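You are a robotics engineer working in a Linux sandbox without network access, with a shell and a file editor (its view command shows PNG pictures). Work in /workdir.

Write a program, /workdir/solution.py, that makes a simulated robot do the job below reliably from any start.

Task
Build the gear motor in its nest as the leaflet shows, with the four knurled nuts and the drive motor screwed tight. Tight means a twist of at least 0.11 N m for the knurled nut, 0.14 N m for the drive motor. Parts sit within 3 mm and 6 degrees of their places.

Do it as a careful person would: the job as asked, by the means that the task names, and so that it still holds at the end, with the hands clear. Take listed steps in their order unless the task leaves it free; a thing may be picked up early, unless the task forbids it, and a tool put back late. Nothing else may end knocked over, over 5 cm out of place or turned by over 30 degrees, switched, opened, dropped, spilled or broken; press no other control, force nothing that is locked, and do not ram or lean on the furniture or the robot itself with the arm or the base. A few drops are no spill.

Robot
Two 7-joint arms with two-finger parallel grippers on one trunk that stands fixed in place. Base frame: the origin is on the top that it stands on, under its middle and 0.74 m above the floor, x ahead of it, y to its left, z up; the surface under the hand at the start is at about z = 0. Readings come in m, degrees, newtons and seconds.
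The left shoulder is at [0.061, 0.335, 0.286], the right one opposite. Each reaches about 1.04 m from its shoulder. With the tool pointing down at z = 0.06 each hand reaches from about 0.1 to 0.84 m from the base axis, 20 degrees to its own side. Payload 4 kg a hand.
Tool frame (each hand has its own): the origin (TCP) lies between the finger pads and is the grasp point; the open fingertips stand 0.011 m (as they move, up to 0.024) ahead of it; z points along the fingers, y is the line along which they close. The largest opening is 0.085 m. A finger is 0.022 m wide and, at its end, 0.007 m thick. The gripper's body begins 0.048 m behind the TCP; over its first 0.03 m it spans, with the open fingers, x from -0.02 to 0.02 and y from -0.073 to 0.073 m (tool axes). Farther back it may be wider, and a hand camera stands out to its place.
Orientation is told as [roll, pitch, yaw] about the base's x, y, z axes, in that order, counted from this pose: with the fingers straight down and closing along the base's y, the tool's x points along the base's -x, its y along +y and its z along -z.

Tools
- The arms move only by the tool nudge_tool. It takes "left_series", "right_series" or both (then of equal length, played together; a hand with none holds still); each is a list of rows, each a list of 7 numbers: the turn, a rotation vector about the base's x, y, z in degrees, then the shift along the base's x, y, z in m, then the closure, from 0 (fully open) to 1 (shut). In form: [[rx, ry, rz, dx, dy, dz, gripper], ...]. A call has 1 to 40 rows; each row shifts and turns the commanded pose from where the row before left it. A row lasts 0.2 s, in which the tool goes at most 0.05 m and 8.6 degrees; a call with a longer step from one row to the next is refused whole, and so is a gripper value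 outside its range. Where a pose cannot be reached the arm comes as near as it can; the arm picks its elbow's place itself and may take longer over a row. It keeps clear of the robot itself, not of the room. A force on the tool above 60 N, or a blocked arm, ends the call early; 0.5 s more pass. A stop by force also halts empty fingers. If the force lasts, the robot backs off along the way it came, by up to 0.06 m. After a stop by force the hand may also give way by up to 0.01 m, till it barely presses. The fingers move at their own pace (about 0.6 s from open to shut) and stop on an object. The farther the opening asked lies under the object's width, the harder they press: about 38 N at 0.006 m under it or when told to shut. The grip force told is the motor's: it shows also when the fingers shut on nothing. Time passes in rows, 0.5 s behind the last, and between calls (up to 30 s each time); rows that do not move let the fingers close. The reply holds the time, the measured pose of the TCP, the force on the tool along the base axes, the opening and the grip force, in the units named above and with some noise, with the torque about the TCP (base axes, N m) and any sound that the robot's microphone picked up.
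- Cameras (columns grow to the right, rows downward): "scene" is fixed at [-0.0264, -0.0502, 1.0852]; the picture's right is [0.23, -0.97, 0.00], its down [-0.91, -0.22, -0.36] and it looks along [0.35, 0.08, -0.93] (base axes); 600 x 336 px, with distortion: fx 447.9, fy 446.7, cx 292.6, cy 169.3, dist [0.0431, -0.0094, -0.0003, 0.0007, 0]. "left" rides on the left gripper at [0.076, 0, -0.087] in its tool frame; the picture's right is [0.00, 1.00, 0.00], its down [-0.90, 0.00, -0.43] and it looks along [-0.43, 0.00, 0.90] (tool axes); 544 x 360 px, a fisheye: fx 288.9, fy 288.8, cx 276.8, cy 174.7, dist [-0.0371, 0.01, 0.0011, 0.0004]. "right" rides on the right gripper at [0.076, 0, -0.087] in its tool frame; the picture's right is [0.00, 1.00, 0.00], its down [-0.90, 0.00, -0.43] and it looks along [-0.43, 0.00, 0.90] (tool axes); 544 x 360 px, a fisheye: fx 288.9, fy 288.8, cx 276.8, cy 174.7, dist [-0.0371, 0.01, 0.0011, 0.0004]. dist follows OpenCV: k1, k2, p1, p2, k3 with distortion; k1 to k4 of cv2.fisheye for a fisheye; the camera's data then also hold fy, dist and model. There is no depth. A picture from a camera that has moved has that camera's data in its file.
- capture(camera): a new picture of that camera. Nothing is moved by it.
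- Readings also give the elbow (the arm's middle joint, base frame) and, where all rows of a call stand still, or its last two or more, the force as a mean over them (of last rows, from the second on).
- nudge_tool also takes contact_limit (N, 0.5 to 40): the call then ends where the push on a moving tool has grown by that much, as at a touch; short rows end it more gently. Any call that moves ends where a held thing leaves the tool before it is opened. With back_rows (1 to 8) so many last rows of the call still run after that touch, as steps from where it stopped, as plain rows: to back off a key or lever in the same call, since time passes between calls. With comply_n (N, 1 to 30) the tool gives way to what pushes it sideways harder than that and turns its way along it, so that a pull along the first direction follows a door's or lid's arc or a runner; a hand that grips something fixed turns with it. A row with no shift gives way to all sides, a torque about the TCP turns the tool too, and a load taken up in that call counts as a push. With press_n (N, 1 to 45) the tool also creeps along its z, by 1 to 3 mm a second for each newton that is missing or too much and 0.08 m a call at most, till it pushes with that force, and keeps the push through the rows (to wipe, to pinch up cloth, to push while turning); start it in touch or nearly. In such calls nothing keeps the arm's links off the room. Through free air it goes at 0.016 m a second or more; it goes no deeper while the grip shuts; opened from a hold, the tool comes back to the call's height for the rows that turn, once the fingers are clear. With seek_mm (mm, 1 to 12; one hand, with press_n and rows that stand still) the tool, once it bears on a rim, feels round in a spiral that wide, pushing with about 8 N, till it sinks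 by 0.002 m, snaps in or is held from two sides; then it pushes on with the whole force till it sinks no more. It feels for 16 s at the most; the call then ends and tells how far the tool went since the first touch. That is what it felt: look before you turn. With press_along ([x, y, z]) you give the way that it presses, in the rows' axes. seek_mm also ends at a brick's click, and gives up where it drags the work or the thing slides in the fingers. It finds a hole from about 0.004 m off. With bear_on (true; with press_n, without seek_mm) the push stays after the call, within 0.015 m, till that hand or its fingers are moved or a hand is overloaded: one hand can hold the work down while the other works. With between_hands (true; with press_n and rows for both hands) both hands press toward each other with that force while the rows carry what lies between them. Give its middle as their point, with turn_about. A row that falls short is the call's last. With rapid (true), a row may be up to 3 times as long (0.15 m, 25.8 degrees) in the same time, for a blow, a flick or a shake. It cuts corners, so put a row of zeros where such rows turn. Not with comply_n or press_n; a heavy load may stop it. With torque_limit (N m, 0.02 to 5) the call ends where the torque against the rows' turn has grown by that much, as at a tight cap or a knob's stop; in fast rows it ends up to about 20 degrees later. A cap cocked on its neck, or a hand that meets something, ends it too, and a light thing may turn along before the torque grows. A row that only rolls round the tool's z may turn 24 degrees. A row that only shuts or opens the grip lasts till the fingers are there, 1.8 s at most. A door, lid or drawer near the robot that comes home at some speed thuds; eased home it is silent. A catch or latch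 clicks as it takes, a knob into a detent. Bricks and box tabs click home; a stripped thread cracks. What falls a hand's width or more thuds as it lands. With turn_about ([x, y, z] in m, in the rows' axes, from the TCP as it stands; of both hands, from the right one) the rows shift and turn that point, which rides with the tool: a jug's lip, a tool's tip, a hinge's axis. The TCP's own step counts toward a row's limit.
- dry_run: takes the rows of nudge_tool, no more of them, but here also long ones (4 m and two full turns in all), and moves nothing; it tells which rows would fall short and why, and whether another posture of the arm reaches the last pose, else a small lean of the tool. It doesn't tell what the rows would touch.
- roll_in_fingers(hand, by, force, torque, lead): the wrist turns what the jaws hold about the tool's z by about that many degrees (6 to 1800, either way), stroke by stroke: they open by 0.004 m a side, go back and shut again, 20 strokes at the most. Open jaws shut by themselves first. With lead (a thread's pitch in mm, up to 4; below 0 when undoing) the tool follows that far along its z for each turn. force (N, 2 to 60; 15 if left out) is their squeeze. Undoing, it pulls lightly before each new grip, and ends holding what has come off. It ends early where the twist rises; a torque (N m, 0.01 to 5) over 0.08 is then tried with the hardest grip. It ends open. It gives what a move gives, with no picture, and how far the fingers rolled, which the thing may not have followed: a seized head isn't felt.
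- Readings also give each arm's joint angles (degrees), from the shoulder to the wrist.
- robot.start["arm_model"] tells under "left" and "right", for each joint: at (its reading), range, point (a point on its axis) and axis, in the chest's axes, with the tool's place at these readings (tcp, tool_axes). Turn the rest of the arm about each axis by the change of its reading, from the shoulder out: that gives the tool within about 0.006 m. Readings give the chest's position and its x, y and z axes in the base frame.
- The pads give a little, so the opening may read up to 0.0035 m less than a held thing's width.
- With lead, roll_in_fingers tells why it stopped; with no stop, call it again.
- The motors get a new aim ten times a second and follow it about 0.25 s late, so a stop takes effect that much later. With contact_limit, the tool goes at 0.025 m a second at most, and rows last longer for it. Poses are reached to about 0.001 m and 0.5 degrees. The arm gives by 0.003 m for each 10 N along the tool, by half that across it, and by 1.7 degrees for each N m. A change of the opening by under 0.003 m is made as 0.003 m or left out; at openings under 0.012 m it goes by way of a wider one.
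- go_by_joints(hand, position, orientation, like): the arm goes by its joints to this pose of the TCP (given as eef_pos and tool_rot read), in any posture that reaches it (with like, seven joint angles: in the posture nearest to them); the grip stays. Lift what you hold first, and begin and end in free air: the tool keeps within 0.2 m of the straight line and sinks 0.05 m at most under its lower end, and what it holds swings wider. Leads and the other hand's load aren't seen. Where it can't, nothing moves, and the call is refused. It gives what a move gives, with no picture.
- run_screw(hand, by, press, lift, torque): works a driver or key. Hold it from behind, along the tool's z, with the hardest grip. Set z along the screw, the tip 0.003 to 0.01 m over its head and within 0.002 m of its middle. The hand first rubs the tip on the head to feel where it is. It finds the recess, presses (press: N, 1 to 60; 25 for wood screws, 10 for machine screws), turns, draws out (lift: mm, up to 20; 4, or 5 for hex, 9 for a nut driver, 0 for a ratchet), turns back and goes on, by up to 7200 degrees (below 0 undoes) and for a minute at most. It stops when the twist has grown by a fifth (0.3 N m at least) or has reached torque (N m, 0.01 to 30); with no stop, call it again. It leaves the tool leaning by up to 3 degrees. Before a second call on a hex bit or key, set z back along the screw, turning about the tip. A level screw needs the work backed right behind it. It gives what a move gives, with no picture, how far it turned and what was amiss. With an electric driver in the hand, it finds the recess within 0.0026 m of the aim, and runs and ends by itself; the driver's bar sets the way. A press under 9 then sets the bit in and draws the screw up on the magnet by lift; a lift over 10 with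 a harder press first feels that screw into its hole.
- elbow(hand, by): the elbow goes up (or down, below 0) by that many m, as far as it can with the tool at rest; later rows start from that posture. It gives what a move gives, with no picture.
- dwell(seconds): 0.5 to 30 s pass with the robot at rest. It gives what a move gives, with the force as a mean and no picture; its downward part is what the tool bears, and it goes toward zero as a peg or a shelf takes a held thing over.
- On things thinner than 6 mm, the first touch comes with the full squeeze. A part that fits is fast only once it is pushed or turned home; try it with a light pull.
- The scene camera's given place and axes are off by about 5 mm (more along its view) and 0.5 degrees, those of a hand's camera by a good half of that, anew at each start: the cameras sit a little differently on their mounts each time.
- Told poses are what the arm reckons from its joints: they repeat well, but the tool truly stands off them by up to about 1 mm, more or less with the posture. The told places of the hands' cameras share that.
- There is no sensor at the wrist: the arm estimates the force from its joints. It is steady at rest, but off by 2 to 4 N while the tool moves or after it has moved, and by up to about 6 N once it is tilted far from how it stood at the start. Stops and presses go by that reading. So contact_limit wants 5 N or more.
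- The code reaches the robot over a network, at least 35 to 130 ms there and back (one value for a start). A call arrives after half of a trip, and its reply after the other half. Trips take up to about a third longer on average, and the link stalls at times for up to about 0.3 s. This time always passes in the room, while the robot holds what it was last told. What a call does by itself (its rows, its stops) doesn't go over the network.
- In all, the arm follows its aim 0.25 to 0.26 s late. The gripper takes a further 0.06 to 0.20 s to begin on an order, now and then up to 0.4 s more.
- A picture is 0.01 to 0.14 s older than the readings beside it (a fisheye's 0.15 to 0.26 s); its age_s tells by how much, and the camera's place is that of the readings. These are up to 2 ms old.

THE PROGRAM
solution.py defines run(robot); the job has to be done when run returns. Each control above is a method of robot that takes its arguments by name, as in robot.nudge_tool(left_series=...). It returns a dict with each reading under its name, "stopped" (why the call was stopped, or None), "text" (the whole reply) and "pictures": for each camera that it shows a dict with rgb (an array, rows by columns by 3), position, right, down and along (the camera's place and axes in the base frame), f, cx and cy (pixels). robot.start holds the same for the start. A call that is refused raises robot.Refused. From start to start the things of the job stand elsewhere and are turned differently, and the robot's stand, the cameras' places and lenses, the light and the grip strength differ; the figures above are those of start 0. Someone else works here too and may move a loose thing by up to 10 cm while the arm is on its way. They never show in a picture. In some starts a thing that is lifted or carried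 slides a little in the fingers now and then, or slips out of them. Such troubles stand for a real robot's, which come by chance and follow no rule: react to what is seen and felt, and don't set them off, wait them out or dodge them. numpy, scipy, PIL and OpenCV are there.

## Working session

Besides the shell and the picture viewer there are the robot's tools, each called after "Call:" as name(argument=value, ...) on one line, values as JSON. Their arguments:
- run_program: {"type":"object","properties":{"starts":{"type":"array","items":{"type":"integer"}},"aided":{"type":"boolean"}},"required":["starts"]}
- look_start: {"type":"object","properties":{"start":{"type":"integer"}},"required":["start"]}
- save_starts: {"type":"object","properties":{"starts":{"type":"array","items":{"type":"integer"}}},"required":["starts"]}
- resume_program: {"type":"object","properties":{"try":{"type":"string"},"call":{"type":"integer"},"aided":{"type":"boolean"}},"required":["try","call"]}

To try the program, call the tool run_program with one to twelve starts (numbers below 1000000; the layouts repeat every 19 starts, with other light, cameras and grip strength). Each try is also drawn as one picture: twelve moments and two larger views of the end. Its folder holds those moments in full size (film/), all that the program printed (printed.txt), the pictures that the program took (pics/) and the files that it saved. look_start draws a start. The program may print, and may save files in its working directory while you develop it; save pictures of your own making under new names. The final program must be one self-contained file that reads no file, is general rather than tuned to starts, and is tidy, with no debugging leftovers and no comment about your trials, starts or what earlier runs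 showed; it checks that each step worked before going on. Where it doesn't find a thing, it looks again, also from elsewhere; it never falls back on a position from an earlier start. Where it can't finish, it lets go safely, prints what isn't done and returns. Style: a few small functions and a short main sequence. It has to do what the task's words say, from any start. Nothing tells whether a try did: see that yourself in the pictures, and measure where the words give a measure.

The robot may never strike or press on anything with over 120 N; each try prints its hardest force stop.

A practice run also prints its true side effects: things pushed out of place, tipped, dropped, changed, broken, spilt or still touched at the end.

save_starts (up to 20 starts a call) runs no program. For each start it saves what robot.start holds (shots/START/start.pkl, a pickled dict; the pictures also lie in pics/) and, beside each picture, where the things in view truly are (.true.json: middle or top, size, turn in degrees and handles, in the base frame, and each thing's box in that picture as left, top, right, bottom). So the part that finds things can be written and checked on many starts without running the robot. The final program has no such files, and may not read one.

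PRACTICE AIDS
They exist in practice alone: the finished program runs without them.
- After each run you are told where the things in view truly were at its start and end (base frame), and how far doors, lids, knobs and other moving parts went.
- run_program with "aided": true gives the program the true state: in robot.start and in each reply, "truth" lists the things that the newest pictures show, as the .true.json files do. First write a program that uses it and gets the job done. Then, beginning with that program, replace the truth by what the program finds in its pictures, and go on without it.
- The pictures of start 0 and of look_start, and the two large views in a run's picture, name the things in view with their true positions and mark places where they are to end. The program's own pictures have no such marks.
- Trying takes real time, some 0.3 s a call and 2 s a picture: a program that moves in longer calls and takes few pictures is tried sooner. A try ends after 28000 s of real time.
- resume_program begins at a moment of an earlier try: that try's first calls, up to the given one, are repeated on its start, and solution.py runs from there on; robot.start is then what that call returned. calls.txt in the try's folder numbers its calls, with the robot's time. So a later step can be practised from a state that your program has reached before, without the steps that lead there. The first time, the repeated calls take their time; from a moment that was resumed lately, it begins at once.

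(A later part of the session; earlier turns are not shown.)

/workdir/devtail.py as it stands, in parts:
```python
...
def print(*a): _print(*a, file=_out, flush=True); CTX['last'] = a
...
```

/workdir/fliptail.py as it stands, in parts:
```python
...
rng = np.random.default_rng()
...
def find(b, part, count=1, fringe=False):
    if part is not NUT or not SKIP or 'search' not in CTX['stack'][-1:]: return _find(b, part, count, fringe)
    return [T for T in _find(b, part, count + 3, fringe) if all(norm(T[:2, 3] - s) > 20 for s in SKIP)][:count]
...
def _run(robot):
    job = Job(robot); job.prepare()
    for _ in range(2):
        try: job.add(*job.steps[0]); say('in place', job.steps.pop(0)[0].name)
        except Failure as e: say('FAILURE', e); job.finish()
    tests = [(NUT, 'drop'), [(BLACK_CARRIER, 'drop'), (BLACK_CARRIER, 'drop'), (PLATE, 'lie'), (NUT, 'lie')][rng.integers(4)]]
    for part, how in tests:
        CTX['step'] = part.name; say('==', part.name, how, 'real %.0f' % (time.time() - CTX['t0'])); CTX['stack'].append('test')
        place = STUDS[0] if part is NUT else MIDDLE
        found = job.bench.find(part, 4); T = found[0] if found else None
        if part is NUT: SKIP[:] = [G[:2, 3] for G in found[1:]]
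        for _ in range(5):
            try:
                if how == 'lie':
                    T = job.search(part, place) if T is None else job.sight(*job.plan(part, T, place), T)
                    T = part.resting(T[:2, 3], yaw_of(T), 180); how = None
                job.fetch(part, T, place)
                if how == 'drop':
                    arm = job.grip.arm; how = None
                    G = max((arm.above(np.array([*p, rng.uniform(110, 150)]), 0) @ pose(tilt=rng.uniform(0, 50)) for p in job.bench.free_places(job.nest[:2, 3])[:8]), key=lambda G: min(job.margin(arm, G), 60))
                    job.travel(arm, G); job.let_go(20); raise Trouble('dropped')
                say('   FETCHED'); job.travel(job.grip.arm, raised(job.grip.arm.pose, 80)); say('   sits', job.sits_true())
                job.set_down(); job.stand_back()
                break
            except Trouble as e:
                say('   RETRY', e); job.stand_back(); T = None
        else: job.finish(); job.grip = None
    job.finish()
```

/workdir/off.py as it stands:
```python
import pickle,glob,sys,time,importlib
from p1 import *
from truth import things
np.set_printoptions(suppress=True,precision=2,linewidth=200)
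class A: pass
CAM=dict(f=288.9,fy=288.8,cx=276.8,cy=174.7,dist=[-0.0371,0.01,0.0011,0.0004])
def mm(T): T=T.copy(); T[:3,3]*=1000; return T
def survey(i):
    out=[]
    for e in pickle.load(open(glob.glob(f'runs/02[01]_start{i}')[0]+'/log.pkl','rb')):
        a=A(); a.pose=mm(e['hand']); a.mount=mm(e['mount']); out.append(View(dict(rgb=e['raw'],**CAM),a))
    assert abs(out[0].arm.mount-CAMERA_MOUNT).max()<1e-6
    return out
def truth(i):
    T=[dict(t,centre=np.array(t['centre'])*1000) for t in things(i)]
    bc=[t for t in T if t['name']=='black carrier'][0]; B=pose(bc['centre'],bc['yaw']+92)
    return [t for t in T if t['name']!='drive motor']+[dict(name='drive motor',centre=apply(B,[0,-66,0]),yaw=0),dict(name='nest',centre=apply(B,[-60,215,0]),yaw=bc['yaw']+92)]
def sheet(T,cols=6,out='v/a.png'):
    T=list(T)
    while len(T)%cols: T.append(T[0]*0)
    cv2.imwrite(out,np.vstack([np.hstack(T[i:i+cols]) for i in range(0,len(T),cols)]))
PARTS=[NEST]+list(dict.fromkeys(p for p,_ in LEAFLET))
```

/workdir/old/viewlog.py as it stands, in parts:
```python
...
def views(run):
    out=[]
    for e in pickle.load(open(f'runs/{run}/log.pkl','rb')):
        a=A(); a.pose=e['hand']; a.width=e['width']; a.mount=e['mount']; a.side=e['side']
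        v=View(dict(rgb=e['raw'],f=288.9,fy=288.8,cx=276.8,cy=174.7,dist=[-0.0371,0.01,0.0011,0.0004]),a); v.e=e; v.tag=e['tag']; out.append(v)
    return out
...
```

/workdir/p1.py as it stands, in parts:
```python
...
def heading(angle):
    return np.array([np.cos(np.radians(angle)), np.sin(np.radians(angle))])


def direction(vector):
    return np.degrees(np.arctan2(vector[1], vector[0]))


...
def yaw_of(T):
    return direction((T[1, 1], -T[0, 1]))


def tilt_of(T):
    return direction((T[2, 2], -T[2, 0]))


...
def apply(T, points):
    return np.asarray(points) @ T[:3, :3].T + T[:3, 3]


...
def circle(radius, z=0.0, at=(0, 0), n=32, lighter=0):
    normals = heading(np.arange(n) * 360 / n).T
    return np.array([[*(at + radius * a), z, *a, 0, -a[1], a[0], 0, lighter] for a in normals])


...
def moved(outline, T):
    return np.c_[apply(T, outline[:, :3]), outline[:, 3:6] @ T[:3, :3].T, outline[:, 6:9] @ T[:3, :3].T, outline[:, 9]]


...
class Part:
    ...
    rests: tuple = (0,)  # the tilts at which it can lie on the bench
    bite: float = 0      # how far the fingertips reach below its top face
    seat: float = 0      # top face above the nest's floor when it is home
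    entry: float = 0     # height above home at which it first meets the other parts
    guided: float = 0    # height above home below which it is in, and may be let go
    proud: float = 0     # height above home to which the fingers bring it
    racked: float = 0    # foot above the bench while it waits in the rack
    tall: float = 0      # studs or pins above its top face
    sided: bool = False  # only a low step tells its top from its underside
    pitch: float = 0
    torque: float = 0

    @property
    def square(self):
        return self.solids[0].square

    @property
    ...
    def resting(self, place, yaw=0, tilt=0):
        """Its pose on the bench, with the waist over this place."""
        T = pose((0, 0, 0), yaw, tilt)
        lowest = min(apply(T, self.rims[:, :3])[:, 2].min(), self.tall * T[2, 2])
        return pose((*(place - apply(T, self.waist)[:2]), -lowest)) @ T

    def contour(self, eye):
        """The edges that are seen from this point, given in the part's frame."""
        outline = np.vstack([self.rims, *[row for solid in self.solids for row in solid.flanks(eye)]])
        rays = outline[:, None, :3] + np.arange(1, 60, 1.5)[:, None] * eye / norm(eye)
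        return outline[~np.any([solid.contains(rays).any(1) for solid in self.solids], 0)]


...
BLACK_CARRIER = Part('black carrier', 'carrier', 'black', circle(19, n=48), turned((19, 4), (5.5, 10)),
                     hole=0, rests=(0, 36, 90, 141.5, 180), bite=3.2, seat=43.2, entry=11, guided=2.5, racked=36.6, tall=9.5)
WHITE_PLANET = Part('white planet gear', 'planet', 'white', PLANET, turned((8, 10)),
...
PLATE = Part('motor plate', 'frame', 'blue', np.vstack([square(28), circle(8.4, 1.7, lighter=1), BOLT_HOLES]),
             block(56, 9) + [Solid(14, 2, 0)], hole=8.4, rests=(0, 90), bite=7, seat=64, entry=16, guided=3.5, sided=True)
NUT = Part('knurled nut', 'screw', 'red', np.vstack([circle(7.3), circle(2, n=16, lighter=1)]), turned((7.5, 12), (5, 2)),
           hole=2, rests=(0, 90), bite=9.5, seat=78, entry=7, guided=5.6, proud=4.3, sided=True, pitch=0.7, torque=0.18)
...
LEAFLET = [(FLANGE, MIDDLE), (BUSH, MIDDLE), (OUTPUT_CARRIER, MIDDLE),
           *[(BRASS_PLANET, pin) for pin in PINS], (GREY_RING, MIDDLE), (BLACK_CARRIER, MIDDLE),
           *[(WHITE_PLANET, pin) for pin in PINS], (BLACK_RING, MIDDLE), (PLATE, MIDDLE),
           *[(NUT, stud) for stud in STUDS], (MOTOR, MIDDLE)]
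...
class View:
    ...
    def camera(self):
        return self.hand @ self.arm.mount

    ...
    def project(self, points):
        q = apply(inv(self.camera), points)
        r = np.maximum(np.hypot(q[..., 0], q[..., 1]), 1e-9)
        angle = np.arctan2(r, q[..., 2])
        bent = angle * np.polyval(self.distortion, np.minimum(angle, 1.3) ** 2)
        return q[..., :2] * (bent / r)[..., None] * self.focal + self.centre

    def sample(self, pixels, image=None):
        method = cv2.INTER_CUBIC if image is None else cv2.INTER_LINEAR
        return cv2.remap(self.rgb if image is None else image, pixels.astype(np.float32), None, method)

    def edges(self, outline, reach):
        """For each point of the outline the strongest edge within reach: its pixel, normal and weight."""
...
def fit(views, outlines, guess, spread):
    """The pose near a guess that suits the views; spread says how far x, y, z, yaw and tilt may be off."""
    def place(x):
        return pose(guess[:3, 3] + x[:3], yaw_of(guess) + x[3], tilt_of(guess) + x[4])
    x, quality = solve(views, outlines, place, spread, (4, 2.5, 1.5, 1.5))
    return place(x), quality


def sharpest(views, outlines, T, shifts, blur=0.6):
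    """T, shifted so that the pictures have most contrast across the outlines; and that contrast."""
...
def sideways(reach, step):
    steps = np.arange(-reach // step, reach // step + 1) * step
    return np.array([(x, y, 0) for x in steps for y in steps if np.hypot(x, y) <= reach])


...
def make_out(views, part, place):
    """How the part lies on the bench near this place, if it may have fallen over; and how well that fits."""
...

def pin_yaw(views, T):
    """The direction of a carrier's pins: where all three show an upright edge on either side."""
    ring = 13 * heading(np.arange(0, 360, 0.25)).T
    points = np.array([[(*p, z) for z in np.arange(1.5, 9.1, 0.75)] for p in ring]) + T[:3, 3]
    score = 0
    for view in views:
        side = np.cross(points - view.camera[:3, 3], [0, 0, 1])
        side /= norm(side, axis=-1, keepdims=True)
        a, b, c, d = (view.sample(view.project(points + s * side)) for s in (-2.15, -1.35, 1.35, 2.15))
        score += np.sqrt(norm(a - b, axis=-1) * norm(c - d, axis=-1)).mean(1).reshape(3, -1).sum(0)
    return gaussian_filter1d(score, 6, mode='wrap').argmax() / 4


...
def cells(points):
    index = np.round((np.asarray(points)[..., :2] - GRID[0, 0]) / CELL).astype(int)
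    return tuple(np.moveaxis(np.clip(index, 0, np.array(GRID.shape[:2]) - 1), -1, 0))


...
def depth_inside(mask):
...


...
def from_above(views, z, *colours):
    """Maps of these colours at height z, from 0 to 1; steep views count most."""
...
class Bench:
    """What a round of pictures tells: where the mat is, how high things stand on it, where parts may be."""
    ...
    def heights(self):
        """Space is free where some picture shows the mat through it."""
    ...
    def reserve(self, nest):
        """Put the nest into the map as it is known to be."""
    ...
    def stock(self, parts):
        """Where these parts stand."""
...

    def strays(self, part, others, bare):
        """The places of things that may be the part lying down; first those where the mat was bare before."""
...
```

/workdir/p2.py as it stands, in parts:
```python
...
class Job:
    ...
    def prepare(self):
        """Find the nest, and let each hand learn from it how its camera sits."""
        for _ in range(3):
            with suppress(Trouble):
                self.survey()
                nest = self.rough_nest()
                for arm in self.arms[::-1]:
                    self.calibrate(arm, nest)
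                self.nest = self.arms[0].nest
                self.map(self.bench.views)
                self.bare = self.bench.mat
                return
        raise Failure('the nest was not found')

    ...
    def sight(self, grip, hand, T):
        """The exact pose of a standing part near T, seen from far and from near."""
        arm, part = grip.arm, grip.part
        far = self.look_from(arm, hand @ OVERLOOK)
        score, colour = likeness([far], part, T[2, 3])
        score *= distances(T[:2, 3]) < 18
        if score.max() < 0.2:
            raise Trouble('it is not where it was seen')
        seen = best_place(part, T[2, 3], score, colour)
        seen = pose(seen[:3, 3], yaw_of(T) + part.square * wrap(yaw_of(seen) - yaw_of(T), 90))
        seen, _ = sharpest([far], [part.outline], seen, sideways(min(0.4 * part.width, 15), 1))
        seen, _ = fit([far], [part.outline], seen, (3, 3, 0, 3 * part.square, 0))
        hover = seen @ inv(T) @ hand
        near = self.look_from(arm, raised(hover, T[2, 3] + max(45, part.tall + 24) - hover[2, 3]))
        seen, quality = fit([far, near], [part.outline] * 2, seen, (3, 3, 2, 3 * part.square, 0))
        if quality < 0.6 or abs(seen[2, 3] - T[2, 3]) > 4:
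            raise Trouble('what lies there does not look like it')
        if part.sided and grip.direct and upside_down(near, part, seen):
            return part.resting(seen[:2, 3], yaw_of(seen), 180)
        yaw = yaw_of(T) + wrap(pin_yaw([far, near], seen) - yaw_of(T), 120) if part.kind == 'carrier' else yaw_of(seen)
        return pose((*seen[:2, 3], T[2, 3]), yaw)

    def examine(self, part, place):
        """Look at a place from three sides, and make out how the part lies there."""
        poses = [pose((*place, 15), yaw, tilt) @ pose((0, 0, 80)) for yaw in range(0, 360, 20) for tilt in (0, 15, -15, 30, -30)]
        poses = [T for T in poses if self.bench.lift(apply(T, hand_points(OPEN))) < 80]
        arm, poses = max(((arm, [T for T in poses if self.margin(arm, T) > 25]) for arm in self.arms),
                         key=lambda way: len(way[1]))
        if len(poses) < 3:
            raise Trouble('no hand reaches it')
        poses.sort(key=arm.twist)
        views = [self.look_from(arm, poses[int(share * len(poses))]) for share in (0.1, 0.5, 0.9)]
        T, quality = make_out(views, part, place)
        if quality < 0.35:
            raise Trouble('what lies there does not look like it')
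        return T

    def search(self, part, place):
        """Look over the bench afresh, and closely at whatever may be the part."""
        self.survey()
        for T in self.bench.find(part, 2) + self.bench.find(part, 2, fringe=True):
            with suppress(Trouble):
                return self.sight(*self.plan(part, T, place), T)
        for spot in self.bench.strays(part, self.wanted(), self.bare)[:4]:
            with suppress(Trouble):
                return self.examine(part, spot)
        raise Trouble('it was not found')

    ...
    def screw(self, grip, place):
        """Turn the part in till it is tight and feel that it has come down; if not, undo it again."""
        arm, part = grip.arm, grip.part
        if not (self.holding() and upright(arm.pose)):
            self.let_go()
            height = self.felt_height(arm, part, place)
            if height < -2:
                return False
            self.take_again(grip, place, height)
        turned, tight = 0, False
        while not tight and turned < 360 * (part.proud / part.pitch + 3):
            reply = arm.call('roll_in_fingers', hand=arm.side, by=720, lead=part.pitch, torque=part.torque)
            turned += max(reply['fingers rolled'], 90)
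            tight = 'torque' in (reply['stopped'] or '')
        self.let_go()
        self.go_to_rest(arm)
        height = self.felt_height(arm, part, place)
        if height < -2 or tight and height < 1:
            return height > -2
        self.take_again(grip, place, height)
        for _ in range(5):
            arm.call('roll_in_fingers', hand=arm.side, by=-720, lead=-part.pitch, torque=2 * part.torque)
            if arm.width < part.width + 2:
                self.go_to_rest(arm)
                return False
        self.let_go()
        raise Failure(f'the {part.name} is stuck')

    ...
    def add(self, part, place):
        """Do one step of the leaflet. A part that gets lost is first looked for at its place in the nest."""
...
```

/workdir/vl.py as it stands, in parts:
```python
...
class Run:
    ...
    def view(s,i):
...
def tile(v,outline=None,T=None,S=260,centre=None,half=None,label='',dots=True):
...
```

View /workdir/v/a.png

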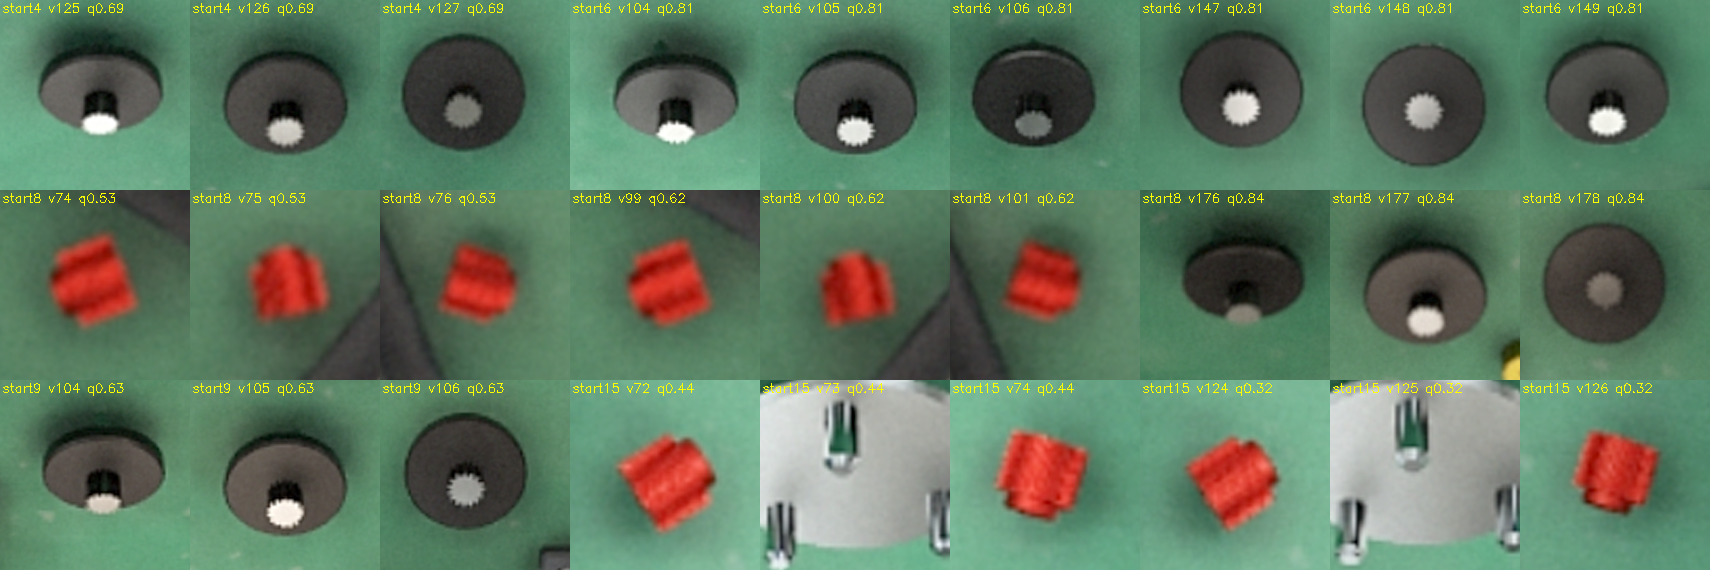

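```bash
cd /workdir && cat > t_c2.py <<'E'
from vl import *
import sys
P={p.name:p for p in PARTS}
for d in sorted(glob.glob('runs/03[078]_start*'))[int(sys.argv[1])::2]:
    try: r=Run(d[5:])
    except Exception as e: continue
    for f in r.fits:
        if f['tag']!='make_out': continue
        part=P[f['step']]; views=[r.view(i) for i in f['views']]; place=f['guess']
        tr=[(t['tilt']) for t in (views[0].e['truth'] or []) if t['name']==part.name and norm(np.array(t['centre'][:2])*1000-place)<25]
        def contours(T): return [part.contour(apply(inv(T), v.camera[:3, 3])) for v in views]
        out=[]
        for tilt in part.rests:
            poses = [part.resting(place, yaw, tilt) for yaw in range(0, 360 if tilt % 180 else 90 if part.square else 1, 12)]
            guesses = [sharpest(views, contours(T), T, sideways(18, 2), 1.5) for T in poses]
            res=[]
            for T, _ in sorted(guesses, key=lambda guess: -guess[1])[:3]:
                free = tilt % 180 > 0
                for _ in range(2): T, q = fit(views, contours(T), T, (3, 3, 0, 6 * (free or part.square), 0.1 * free))
                res.append((T,q))
            T,q=max(res,key=lambda x:x[1]); s=f'{tilt}:{q:.2f}'
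            if tilt==0:
                T2,q2=fit(views,[part.outline]*3,T,(3,3,0,3*part.square,0)); s+=f'(o {q2:.2f}'
                if part.hole:
                    h=moved(circle(part.hole,lighter=1),T2); s+=' h %.2f'%np.mean([v.edges(h,1)[2].mean() for v in views])
                if part.kind=='carrier':
                    h=moved(circle(5.3,10),T2); s+=' hub '+str(np.array([v.edges(h,1.5)[2].mean() for v in views]))
                s+=')'
            out.append(s)
        print(d[5:],f['views'][-1],part.name,'true',tr,*out,flush=True)
E
(python t_c2.py 0 > o0.txt & python t_c2.py 1 > o1.txt; wait); sort -k3,4 -s o0.txt o1.txt
```

```text
038_start15 189 black carrier true [31] 0:0.38(o 0.49 hub [0.   0.09 0.  ]) 36:0.64 90:0.24 141.5:0.46 180:0.29
038_start4 127 black carrier true [180] 0:0.69(o 0.59 hub [0.78 1.   1.  ]) 36:0.33 90:0.22 141.5:0.29 180:0.54
038_start6 106 black carrier true [180] 0:0.81(o 0.71 hub [1. 1. 1.]) 36:0.31 90:0.26 141.5:0.26 180:0.66
038_start6 149 black carrier true [180] 0:0.81(o 0.83 hub [1.   1.   0.97]) 36:0.41 90:0.21 141.5:0.30 180:0.62
038_start6 188 black carrier true [180] 0:0.83(o 0.87 hub [1.   1.   0.78]) 36:0.45 90:0.23 141.5:0.34 180:0.64
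038_start8 178 black carrier true [180] 0:0.84(o 0.83 hub [0.99 1.   1.  ]) 36:0.31 90:0.23 141.5:0.30 180:0.55
038_start14 107 black carrier true [180] 0:0.78(o 0.82 hub [1.   0.84 1.  ]) 36:0.54 90:0.31 141.5:0.37 180:0.68
038_start14 110 black carrier true [90] 0:0.17(o 0.19 hub [0.59 0.42 0.57]) 36:0.34 90:0.49 141.5:0.35 180:0.23
038_start5 161 black carrier true [31] 0:0.37(o 0.33 hub [0.17 0.53 0.24]) 36:0.41 90:0.21 141.5:0.29 180:0.31
038_start9 106 black carrier true [180] 0:0.63(o 0.64 hub [1.   0.91 0.56]) 36:0.39 90:0.25 141.5:0.29 180:0.41
038_start9 145 black carrier true [180] 0:0.70(o 0.67 hub [1.   1.   0.72]) 36:0.38 90:0.23 141.5:0.26 180:0.50
037_start12 83 black ring gear true [90] 0:0.17(o 0.07 h 0.04) 90:0.74
037_start2 87 black ring gear true [90] 0:0.21(o 0.13 h 0.10) 90:0.86
037_start5 185 black ring gear true [90] 0:0.19(o 0.11 h 0.04) 90:0.67
030_start21 142 brass planet gear true [] 0:0.40(o 0.34 h 0.22) 90:0.80
037_start3 80 brass planet gear true [90] 0:0.42(o 0.28 h 0.06) 90:0.69
030_start19 69 bronze bush true [] 0:0.26(o 0.16 h 0.20) 75:0.33 90:0.30 180:0.61
030_start19 72 bronze bush true [] 0:0.29(o 0.19 h 0.19) 75:0.61 90:0.41 180:0.29
030_start25 69 bronze bush true [] 0:0.23(o 0.28 h 0.65) 75:0.38 90:0.40 180:0.52
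030_start25 94 bronze bush true [] 0:0.25(o 0.14 h 0.09) 75:0.66 90:0.39 180:0.29
038_start13 72 bronze bush true [75] 0:0.35(o 0.26 h 0.26) 75:0.61 90:0.36 180:0.32
038_start5 72 bronze bush true [75] 0:0.25(o 0.24 h 0.32) 75:0.55 90:0.40 180:0.28
038_start5 98 bronze bush true [75] 0:0.41(o 0.27 h 0.24) 75:0.59 90:0.50 180:0.28
037_start0 90 grey ring gear true [90] 0:0.19(o 0.09 h 0.01) 90:0.51
037_start0 54 knurled nut true [90] 0:0.45(o 0.22 h 0.01) 90:0.66
037_start0 57 knurled nut true [90] 0:0.47(o 0.33 h 0.04) 90:0.60
037_start0 60 knurled nut true [90] 0:0.53(o 0.24 h 0.03) 90:0.62
037_start12 67 knurled nut true [90] 0:0.40(o 0.36 h 0.26) 90:0.50
037_start12 72 knurled nut true [90] 0:0.44(o 0.28 h 0.08) 90:0.64
037_start12 75 knurled nut true [90] 0:0.39(o 0.33 h 0.13) 90:0.73
037_start2 57 knurled nut true [] 0:0.36(o 0.31 h 0.21) 90:0.72
037_start5 154 knurled nut true [90] 0:0.43(o 0.31 h 0.33) 90:0.65
038_start13 104 knurled nut true [90] 0:0.42(o 0.33 h 0.01) 90:0.64
038_start13 112 knurled nut true [90] 0:0.42(o 0.25 h 0.10) 90:0.55
038_start15 74 knurled nut true [90] 0:0.44(o 0.31 h 0.05) 90:0.32
038_start15 100 knurled nut true [90] 0:0.48(o 0.35 h 0.08) 90:0.28
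038_start15 126 knurled nut true [90] 0:0.37(o 0.31 h 0.05) 90:0.32
038_start15 150 knurled nut true [90] 0:0.45(o 0.35 h 0.13) 90:0.37
038_start15 153 knurled nut true [90] 0:0.42(o 0.26 h 0.03) 90:0.69
038_start15 156 knurled nut true [90] 0:0.53(o 0.24 h 0.06) 90:0.74
038_start6 76 knurled nut true [90] 0:0.36(o 0.36 h 0.06) 90:0.66
038_start8 76 knurled nut true [90] 0:0.53(o 0.33 h 0.05) 90:0.39
038_start8 101 knurled nut true [90] 0:0.56(o 0.38 h 0.02) 90:0.62
038_start8 124 knurled nut true [90] 0:0.57(o 0.40 h 0.01) 90:0.37
038_start8 149 knurled nut true [90] 0:0.46(o 0.37 h 0.00) 90:0.35
030_start30 244 knurled nut true [] 0:0.40(o 0.29 h 0.25) 90:0.55
030_start30 269 knurled nut true [] 0:0.40(o 0.28 h 0.05) 90:0.68
030_start30 272 knurled nut true [] 0:0.42(o 0.35 h 0.13) 90:0.43
037_start10 73 knurled nut true [] 0:0.55(o 0.38 h 0.02) 90:0.62
037_start14 133 knurled nut true [] 0:0.34(o 0.17 h 0.20) 90:0.27
037_start3 48 knurled nut true [90] 0:0.38(o 0.37 h 0.26) 90:0.70
037_start3 53 knurled nut true [0] 0:0.82(o 0.99 h 1.00) 90:0.40
037_start8 133 knurled nut true [90] 0:0.54(o 0.39 h 0.01) 90:0.57
038_start14 72 knurled nut true [90] 0:0.38(o 0.32 h 0.00) 90:0.55
038_start14 75 knurled nut true [90] 0:0.42(o 0.35 h 0.09) 90:0.69
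038_start33 201 knurled nut true [0] 0:0.77(o 1.00 h 1.00) 90:0.42
038_start7 74 knurled nut true [90] 0:0.46(o 0.31 h 0.00) 90:0.64
038_start7 77 knurled nut true [90] 0:0.48(o 0.35 h 0.02) 90:0.68
038_start9 74 knurled nut true [90] 0:0.42(o 0.31 h 0.09) 90:0.61
037_start0 38 motor plate true [90] 0:0.15(o 0.07 h 0.04) 90:0.36
037_start0 41 motor plate true [90] 0:0.13(o 0.06 h 0.15) 90:0.63
037_start0 46 motor plate true [90] 0:0.13(o 0.08 h 0.16) 90:0.65
037_start12 36 motor plate true [90] 0:0.14(o 0.10 h 0.09) 90:0.77
037_start12 59 motor plate true [90] 0:0.14(o 0.08 h 0.06) 90:0.76
037_start2 38 motor plate true [90] 0:0.20(o 0.09 h 0.13) 90:0.78
037_start2 41 motor plate true [90] 0:0.21(o 0.12 h 0.12) 90:0.72
037_start2 46 motor plate true [90] 0:0.15(o 0.07 h 0.03) 90:0.70
037_start2 49 motor plate true [90] 0:0.18(o 0.11 h 0.07) 90:0.81
037_start5 39 motor plate true [90] 0:0.14(o 0.05 h 0.05) 90:0.72
037_start5 44 motor plate true [90] 0:0.14(o 0.05 h 0.07) 90:0.79
037_start5 47 motor plate true [90] 0:0.13(o 0.06 h 0.05) 90:0.74
037_start5 50 motor plate true [90] 0:0.13(o 0.09 h 0.08) 90:0.73
037_start5 53 motor plate true [90] 0:0.14(o 0.07 h 0.06) 90:0.72
037_start5 56 motor plate true [90] 0:0.12(o 0.06 h 0.04) 90:0.70
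037_start5 59 motor plate true [90] 0:0.12(o 0.06 h 0.06) 90:0.74
037_start5 62 motor plate true [90] 0:0.13(o 0.07 h 0.02) 90:0.68
037_start5 65 motor plate true [90] 0:0.13(o 0.07 h 0.06) 90:0.69
037_start5 68 motor plate true [90] 0:0.11(o 0.06 h 0.04) 90:0.73
037_start5 71 motor plate true [90] 0:0.10(o 0.06 h 0.04) 90:0.74
037_start5 74 motor plate true [90] 0:0.12(o 0.05 h 0.05) 90:0.71
037_start5 77 motor plate true [90] 0:0.13(o 0.08 h 0.04) 90:0.70
037_start5 80 motor plate true [90] 0:0.14(o 0.07 h 0.06) 90:0.72
037_start5 83 motor plate true [90] 0:0.11(o 0.05 h 0.05) 90:0.76
037_start5 86 motor plate true [90] 0:0.13(o 0.06 h 0.03) 90:0.71
037_start5 89 motor plate true [90] 0:0.15(o 0.06 h 0.04) 90:0.74
037_start5 92 motor plate true [90] 0:0.13(o 0.07 h 0.05) 90:0.75
037_start5 95 motor plate true [90] 0:0.14(o 0.07 h 0.05) 90:0.71
037_start5 98 motor plate true [90] 0:0.13(o 0.05 h 0.03) 90:0.75
037_start5 101 motor plate true [90] 0:0.13(o 0.07 h 0.05) 90:0.73
037_start5 104 motor plate true [90] 0:0.15(o 0.07 h 0.03) 90:0.74
037_start5 107 motor plate true [90] 0:0.14(o 0.06 h 0.05) 90:0.76
037_start5 110 motor plate true [90] 0:0.10(o 0.04 h 0.05) 90:0.75
037_start5 113 motor plate true [90] 0:0.13(o 0.07 h 0.05) 90:0.74
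037_start5 116 motor plate true [90] 0:0.14(o 0.07 h 0.05) 90:0.74
037_start5 119 motor plate true [90] 0:0.12(o 0.06 h 0.05) 90:0.70
037_start5 122 motor plate true [90] 0:0.14(o 0.08 h 0.05) 90:0.74
037_start5 125 motor plate true [90] 0:0.13(o 0.08 h 0.04) 90:0.76
037_start5 128 motor plate true [90] 0:0.11(o 0.06 h 0.04) 90:0.72
037_start10 39 motor plate true [90] 0:0.14(o 0.07 h 0.02) 90:0.73
037_start10 62 motor plate true [90] 0:0.11(o 0.06 h 0.08) 90:0.70
037_start10 65 motor plate true [90] 0:0.14(o 0.04 h 0.07) 90:0.62
037_start14 38 motor plate true [90] 0:0.18(o 0.09 h 0.09) 90:0.66
037_start14 41 motor plate true [90] 0:0.19(o 0.12 h 0.03) 90:0.58
037_start14 44 motor plate true [90] 0:0.20(o 0.10 h 0.01) 90:0.61
037_start14 47 motor plate true [90] 0:0.21(o 0.11 h 0.04) 90:0.60
037_start14 50 motor plate true [90] 0:0.20(o 0.11 h 0.02) 90:0.56
037_start14 53 motor plate true [90] 0:0.20(o 0.11 h 0.02) 90:0.54
037_start14 56 motor plate true [90] 0:0.18(o 0.12 h 0.02) 90:0.52
037_start14 59 motor plate true [90] 0:0.18(o 0.10 h 0.03) 90:0.58
037_start14 62 motor plate true [90] 0:0.20(o 0.12 h 0.04) 90:0.61
037_start14 65 motor plate true [90] 0:0.18(o 0.10 h 0.02) 90:0.63
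037_start14 68 motor plate true [90] 0:0.18(o 0.09 h 0.06) 90:0.65
037_start14 71 motor plate true [90] 0:0.19(o 0.10 h 0.01) 90:0.56
037_start14 74 motor plate true [90] 0:0.22(o 0.12 h 0.01) 90:0.58
037_start14 77 motor plate true [90] 0:0.19(o 0.11 h 0.03) 90:0.53
037_start14 80 motor plate true [90] 0:0.20(o 0.09 h 0.05) 90:0.53
037_start14 83 motor plate true [90] 0:0.18(o 0.08 h 0.04) 90:0.52
037_start14 86 motor plate true [90] 0:0.23(o 0.11 h 0.01) 90:0.63
037_start14 89 motor plate true [90] 0:0.19(o 0.12 h 0.02) 90:0.61
037_start14 92 motor plate true [90] 0:0.17(o 0.09 h 0.02) 90:0.59
037_start14 95 motor plate true [90] 0:0.18(o 0.12 h 0.02) 90:0.55
037_start14 98 motor plate true [90] 0:0.20(o 0.10 h 0.02) 90:0.58
037_start14 101 motor plate true [90] 0:0.19(o 0.09 h 0.04) 90:0.61
037_start14 104 motor plate true [90] 0:0.21(o 0.14 h 0.01) 90:0.61
037_start14 107 motor plate true [90] 0:0.19(o 0.10 h 0.02) 90:0.59
037_start14 110 motor plate true [90] 0:0.18(o 0.09 h 0.02) 90:0.61
037_start14 113 motor plate true [90] 0:0.20(o 0.11 h 0.01) 90:0.58
037_start14 116 motor plate true [90] 0:0.21(o 0.11 h 0.01) 90:0.63
037_start14 119 motor plate true [90] 0:0.19(o 0.09 h 0.07) 90:0.51
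037_start14 122 motor plate true [90] 0:0.20(o 0.11 h 0.02) 90:0.58
037_start14 125 motor plate true [90] 0:0.19(o 0.08 h 0.01) 90:0.54
037_start14 128 motor plate true [90] 0:0.19(o 0.09 h 0.05) 90:0.63
037_start3 35 motor plate true [90] 0:0.19(o 0.13 h 0.13) 90:0.77
037_start3 40 motor plate true [90] 0:0.20(o 0.10 h 0.06) 90:0.74
037_start8 38 motor plate true [90] 0:0.15(o 0.06 h 0.03) 90:0.77
037_start8 41 motor plate true [90] 0:0.13(o 0.06 h 0.08) 90:0.56
037_start8 44 motor plate true [90] 0:0.12(o 0.08 h 0.09) 90:0.52
037_start8 47 motor plate true [90] 0:0.12(o 0.06 h 0.07) 90:0.57
037_start8 50 motor plate true [90] 0:0.14(o 0.06 h 0.12) 90:0.56
037_start8 53 motor plate true [90] 0:0.13(o 0.07 h 0.10) 90:0.50
037_start8 56 motor plate true [90] 0:0.14(o 0.06 h 0.08) 90:0.52
037_start8 59 motor plate true [90] 0:0.14(o 0.06 h 0.13) 90:0.52
037_start8 62 motor plate true [90] 0:0.12(o 0.06 h 0.10) 90:0.54
037_start8 65 motor plate true [90] 0:0.14(o 0.07 h 0.12) 90:0.60
037_start8 68 motor plate true [90] 0:0.13(o 0.10 h 0.11) 90:0.57
037_start8 71 motor plate true [90] 0:0.14(o 0.05 h 0.09) 90:0.50
037_start8 74 motor plate true [90] 0:0.13(o 0.08 h 0.10) 90:0.51
037_start8 77 motor plate true [90] 0:0.14(o 0.08 h 0.08) 90:0.55
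037_start8 80 motor plate true [90] 0:0.16(o 0.05 h 0.10) 90:0.52
037_start8 83 motor plate true [90] 0:0.14(o 0.06 h 0.09) 90:0.54
037_start8 86 motor plate true [90] 0:0.14(o 0.07 h 0.13) 90:0.53
037_start8 89 motor plate true [90] 0:0.11(o 0.09 h 0.10) 90:0.58
037_start8 92 motor plate true [90] 0:0.10(o 0.11 h 0.08) 90:0.52
037_start8 95 motor plate true [90] 0:0.16(o 0.06 h 0.09) 90:0.50
037_start8 98 motor plate true [90] 0:0.13(o 0.08 h 0.11) 90:0.54
037_start8 101 motor plate true [90] 0:0.12(o 0.04 h 0.07) 90:0.60
037_start8 104 motor plate true [90] 0:0.12(o 0.06 h 0.11) 90:0.51
037_start8 107 motor plate true [90] 0:0.15(o 0.05 h 0.12) 90:0.50
037_start8 110 motor plate true [90] 0:0.12(o 0.05 h 0.14) 90:0.48
037_start8 113 motor plate true [90] 0:0.12(o 0.06 h 0.12) 90:0.53
037_start8 116 motor plate true [90] 0:0.13(o 0.07 h 0.10) 90:0.55
037_start8 119 motor plate true [90] 0:0.14(o 0.09 h 0.11) 90:0.60
037_start8 122 motor plate true [90] 0:0.17(o 0.06 h 0.13) 90:0.56
037_start8 125 motor plate true [90] 0:0.14(o 0.04 h 0.05) 90:0.59
037_start8 128 motor plate true [90] 0:0.13(o 0.06 h 0.11) 90:0.61
038_start11 139 motor plate true [90] 0:0.15(o 0.08 h 0.07) 90:0.67
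038_start11 144 motor plate true [90] 0:0.14(o 0.08 h 0.09) 90:0.72
038_start33 209 motor plate true [90] 0:0.17(o 0.10 h 0.09) 90:0.87
038_start33 214 motor plate true [90] 0:0.16(o 0.11 h 0.08) 90:0.64
038_start33 219 motor plate true [90] 0:0.17(o 0.08 h 0.04) 90:0.75
038_start7 85 motor plate true [90] 0:0.11(o 0.06 h 0.09) 90:0.62
037_start10 104 white planet gear true [90] 0:0.45(o 0.27 h 0.19) 90:0.73
037_start10 107 white planet gear true [90] 0:0.40(o 0.24 h 0.13) 90:0.77
037_start10 110 white planet gear true [90] 0:0.47(o 0.30 h 0.16) 90:0.91
037_start14 161 white planet gear true [] 0:0.75(o 0.86 h 1.00) 90:0.50
037_start8 163 white planet gear true [0] 0:0.72(o 0.92 h 1.00) 90:0.34
```

```bash
cd /workdir && python - <<'E'
s=open('p1.py').read()
old=s[s.index("        for T, _ in sorted(guesses, key=lambda guess: -guess[1])[:3]:"):s.index("def pin_yaw(views, T):")]
new='''        for T, _ in sorted(guesses, key=lambda guess: -guess[1])[:8]:
            free = tilt % 180 > 0
            for _ in range(2):
                T, quality = fit(views, contours(T), T, (3, 3, 0, 6 * (free or part.square), 0.1 * free))
            if tilt or fit(views, [part.outline] * len(views), T, (3, 3, 0, 3 * part.square, 0))[1] > 0.6:
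                results.append((T, quality))
    return max(results, key=lambda result: result[1])


def upside_down(view, part, T):
    """Whether the face at T is the part's underside: a carrier's hub stands up, or a step's wall shows as a dark arc."""
    step = part.solids[1]
    if part.kind == 'carrier':
        return view.edges(moved(circle(step.radius, step.top - step.bottom), T), 1.5)[2].mean() > 0.7
    arc = heading(direction(view.camera[:2, 3] - T[:2, 3]) + np.arange(-30, 31, 5)).T
    points = np.array([[(*(r * a), 0) for a in arc] for r in step.radius + np.linspace(-2.5, 2.5, 21)]) + T[:3, 3]
    light = view.sample(view.project(points)).max(2).mean(1)
    darkest = (2 * light[6:-6] / (light[:-12] + light[12:])).min()
    return (darkest < 0.93) != (step.top > 0)


'''
s=s.replace(old,new)
open('p1.py','w').write(s)
E
cat > t_c3.py <<'E'
from vl import *
P={p.name:p for p in PARTS}
for d in sorted(glob.glob('runs/03[078]_start*')):
    try: r=Run(d[5:])
    except Exception as e: continue
    out=[]
    for f in r.fits:
        if f['tag']=='sight' and f['step']=='black carrier' and len(f['views'])==2 and f['q']>0.6:
            v=r.view(f['views'][1]); T=f['T']
            tr=[(t['tilt']) for t in (v.e['truth'] or []) if t['name']=='black carrier']
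            out.append('%s%s t%.0f %.2f'%('R' if T[2,3]>30 else '',tr,tilt_of(v.hand),v.edges(moved(circle(5.5,10),T),1.5)[2].mean()))
    if out: print(d[5:],*out,sep=' | ')
for name in ('038_start8','038_start15'):
    r=Run(name)
    for f in r.fits:
        if f['tag']=='make_out' and f['step']=='knurled nut':
            t=time.time(); T,q=make_out([r.view(i) for i in f['views']],NUT,f['guess']); print(name,f['views'],T[:3,3],'%.0f %.0f q%.2f'%(yaw_of(T),tilt_of(T),q),'%.1fs'%(time.time()-t))
r=Run('038_start11'); seen=set()
for e in r.meta:
    for t in e['truth'] or []:
        if t['name']=='knurled nut':
            k=tuple(np.round(np.array(t['centre'])*1000))
            if k not in seen: seen.add(k); print(e['t'],k,t['tilt'])
print(r.L['maps'][-1]['nests'][0][:3,3])
E
python t_c3.py
```

```text
030_start19 | R[] t0 0.00 | R[] t0 0.00
030_start20 | R[] t0 0.00 | R[] t-0 0.03
030_start21 | R[] t-0 0.03 | R[] t0 0.01
030_start22 | R[] t-0 0.02 | R[] t0 0.02
030_start23 | R[] t0 0.03 | R[] t-0 0.06
030_start24 | R[] t0 0.03 | R[] t0 0.00
030_start25 | R[] t-0 0.00 | R[] t0 0.03
030_start26 | R[] t-0 0.02 | R[] t0 0.02
030_start27 | R[] t0 0.01 | R[] t0 0.00
030_start28 | R[] t-0 0.00 | R[] t0 0.00
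030_start29 | R[] t-0 0.00 | R[] t0 0.03
030_start30 | R[] t0 0.02 | R[] t-0 0.02
038_start1 | R[0] t0 0.00 | R[0] t-0 0.04 | [0] t0 0.03
038_start14 | R[0] t-0 0.02 | R[0] t0 0.07 | [0] t0 0.03 | [0] t0 0.08
038_start15 | R[0] t-0 0.01 | R[0] t0 0.01 | [0] t-0 0.01 | [0] t-0 0.01
038_start4 | R[0] t0 0.05 | R[0] t-0 0.02 | [180] t-25 0.59 | [180] t-25 0.59 | [180] t-25 0.50 | [180] t-25 0.47 | [180] t-25 0.69 | [180] t-25 0.50 | [180] t-0 1.00 | [180] t-0 0.75 | [180] t0 0.88 | [180] t-0 0.81 | [180] t0 0.84 | [180] t0 0.91
038_start5 | R[0] t0 0.00 | R[0] t-0 0.00 | [0] t-0 0.10 | [0] t0 0.05
038_start6 | R[0] t-0 0.00 | R[0] t-0 0.00 | [180] t-25 0.78 | [180] t-25 0.71 | [180] t-0 0.94 | [180] t0 1.00 | [180] t-0 1.00 | [180] t0 1.00 | [180] t0 0.84 | [180] t-0 1.00 | [180] t-0 1.00 | [180] t0 0.88 | [180] t-0 0.94 | [180] t-0 0.75 | [180] t-0 1.00 | [180] t-0 0.91 | [180] t0 0.75 | [180] t0 0.97 | [180] t-0 1.00 | [180] t-0 0.97 | [180] t-0 0.94 | [180] t-0 0.81 | [180] t0 0.59 | [180] t0 0.91
038_start8 | R[0] t0 0.00 | R[0] t-0 0.00 | [180] t-0 1.00
038_start9 | R[0] t-0 0.00 | R[0] t0 0.00 | [180] t-0 0.94 | [180] t-0 0.75 | [180] t0 0.94 | [180] t-0 0.66 | [180] t0 0.91 | [180] t0 0.72 | [180] t-0 0.88 | [180] t-0 0.91 | [180] t0 0.84
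038_start8 [74, 75, 76] [439.79  51.09   7.5 ] -128 90 q0.66 0.7s
038_start8 [99, 100, 101] [440.04  51.08   7.5 ] -128 90 q0.62 0.8s
038_start8 [122, 123, 124] [439.74  51.18   7.5 ] -129 90 q0.62 0.7s
038_start8 [147, 148, 149] [439.67  51.19   7.5 ] -129 90 q0.66 0.7s
038_start15 [72, 73, 74] [326.63 268.81   7.5 ] 132 90 q0.41 0.8s
038_start15 [98, 99, 100] [336.44 268.46   7.5 ] 43 90 q0.51 0.8s
038_start15 [124, 125, 126] [336.13 268.57   7.5 ] 43 90 q0.51 0.8s
038_start15 [148, 149, 150] [336.23 259.21   7.5 ] -43 90 q0.43 0.8s
038_start15 [151, 152, 153] [207.45 -16.56   7.5 ] 16 90 q0.70 0.7s
038_start15 [154, 155, 156] [202.9  -15.66   7.5 ] 59 90 q0.74 0.8s
20.9 (np.float64(331.0), np.float64(-47.0), np.float64(7.0)) 0
20.9 (np.float64(339.0), np.float64(-242.0), np.float64(7.0)) 0
20.9 (np.float64(103.0), np.float64(-207.0), np.float64(7.0)) 0
397.6 (np.float64(542.0), np.float64(124.0), np.float64(7.0)) 90
529.1 (np.float64(336.0), np.float64(-202.0), np.float64(7.0)) 0
[340.09  49.85  32.34]
```

```bash
cd /workdir && sed -i 's/T), 1.5)\[2\].mean() > 0.7/T), 1.5)[2].mean() > 0.3/' p1.py && cat > t_s.py <<'E'
from vl import *
r=Run('038_start11'); M=r.L['maps']
print([len(m['views']) for m in M])
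def bench(m):
    b=Bench([r.view(i) for i in m['views']]); b.reserve(M[-1]['nests'][0]); return b
b0=bench(M[1]); b=bench(M[2])
p=np.array([542,124]); c=cells(p)
colour,mat=from_above(b.views,10,'red','mat')
print(b.inland[c],b.heights[c],colour[c],mat[c],depth_inside(b0.mat)[c],b.rack[c],b.fixed[c])
wanted=[x for x,_ in LEAFLET][2:]
print([(x.name,T[:2,3]) for x,T in b.stock(wanted) if norm(T[:2,3]-p)<80])
print(b.strays(NUT,wanted,b0.mat))
ts=[]
for v in b.views:
    u=v.project(np.array([*p,7]))
    if 20<u[0]<520 and 20<u[1]<220: ts.append(tile(v,centre=[*p,7],half=50,S=200))
sheet(ts,7)
E
python t_s.py
```

```text
[19, 19, 19, 19, 19, 19]
242.0 280.0 0.99997735 0.0 8.0 False 0.0
[('knurled nut', array([542., 130.]))]
[array([ 103.17, -207.85]), array([ 335.91, -202.51]), array([ 339.46, -242.99])]
```

View /workdir/v/a.png

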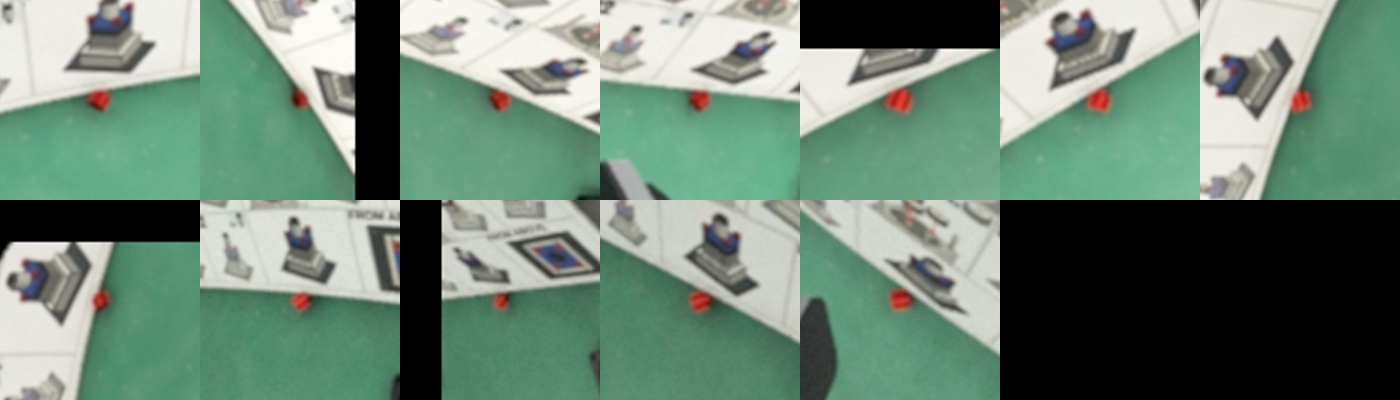

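```bash
cd /workdir && python - <<'E'
s=open('p1.py').read()
s=s.replace("    sided: bool = False  # only a low step tells its top from its underside","    sided: bool = False  # it shows the same outline when it lies upside down")
s=s.replace("bite=3.2, seat=43.2, entry=11, guided=2.5, racked=36.6, tall=9.5)","bite=3.2, seat=43.2, entry=11, guided=2.5, racked=36.6, tall=9.5,\n                     sided=True)")
open('p1.py','w').write(s)
s=open('p2.py').read()
s=s.replace("        if part.sided and grip.direct and upside_down(near, part, seen):","        if part.sided and (grip.direct or part.kind == 'carrier') and upside_down(near, part, seen):")
s=s.replace('''        for T in self.bench.find(part, 2) + self.bench.find(part, 2, fringe=True):
''','''        guesses = self.bench.find(part, 2) + self.bench.find(part, 2, fringe=True)
        for T in guesses:
''')
s=s.replace("        for spot in self.bench.strays(part, self.wanted(), self.bare)[:4]:","        for spot in self.bench.strays(part, self.wanted(), self.bare)[:4] + [T[:2, 3] for T in guesses[:1]]:")
open('p2.py','w').write(s)
s=open('fliptail.py').read()
s=s.replace("tests = [(NUT, 'drop'), [(BLACK_CARRIER, 'drop'), (BLACK_CARRIER, 'drop'), (PLATE, 'lie'), (NUT, 'lie')][rng.integers(4)]]","tests = [[(BLACK_CARRIER, 'drop'), (BLACK_CARRIER, 'drop'), (NUT, 'drop')][rng.integers(3)]]").replace("for _ in range(5):","for _ in range(3):")
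open('fliptail.py','w').write(s)
E
cat p1.py p2.py devtail.py fliptail.py > solution.py; echo "STOP_AFTER = 99" >> solution.py; python -m py_compile solution.py; awk 'length>130' p1.py p2.py
```

```text
(no output)
```

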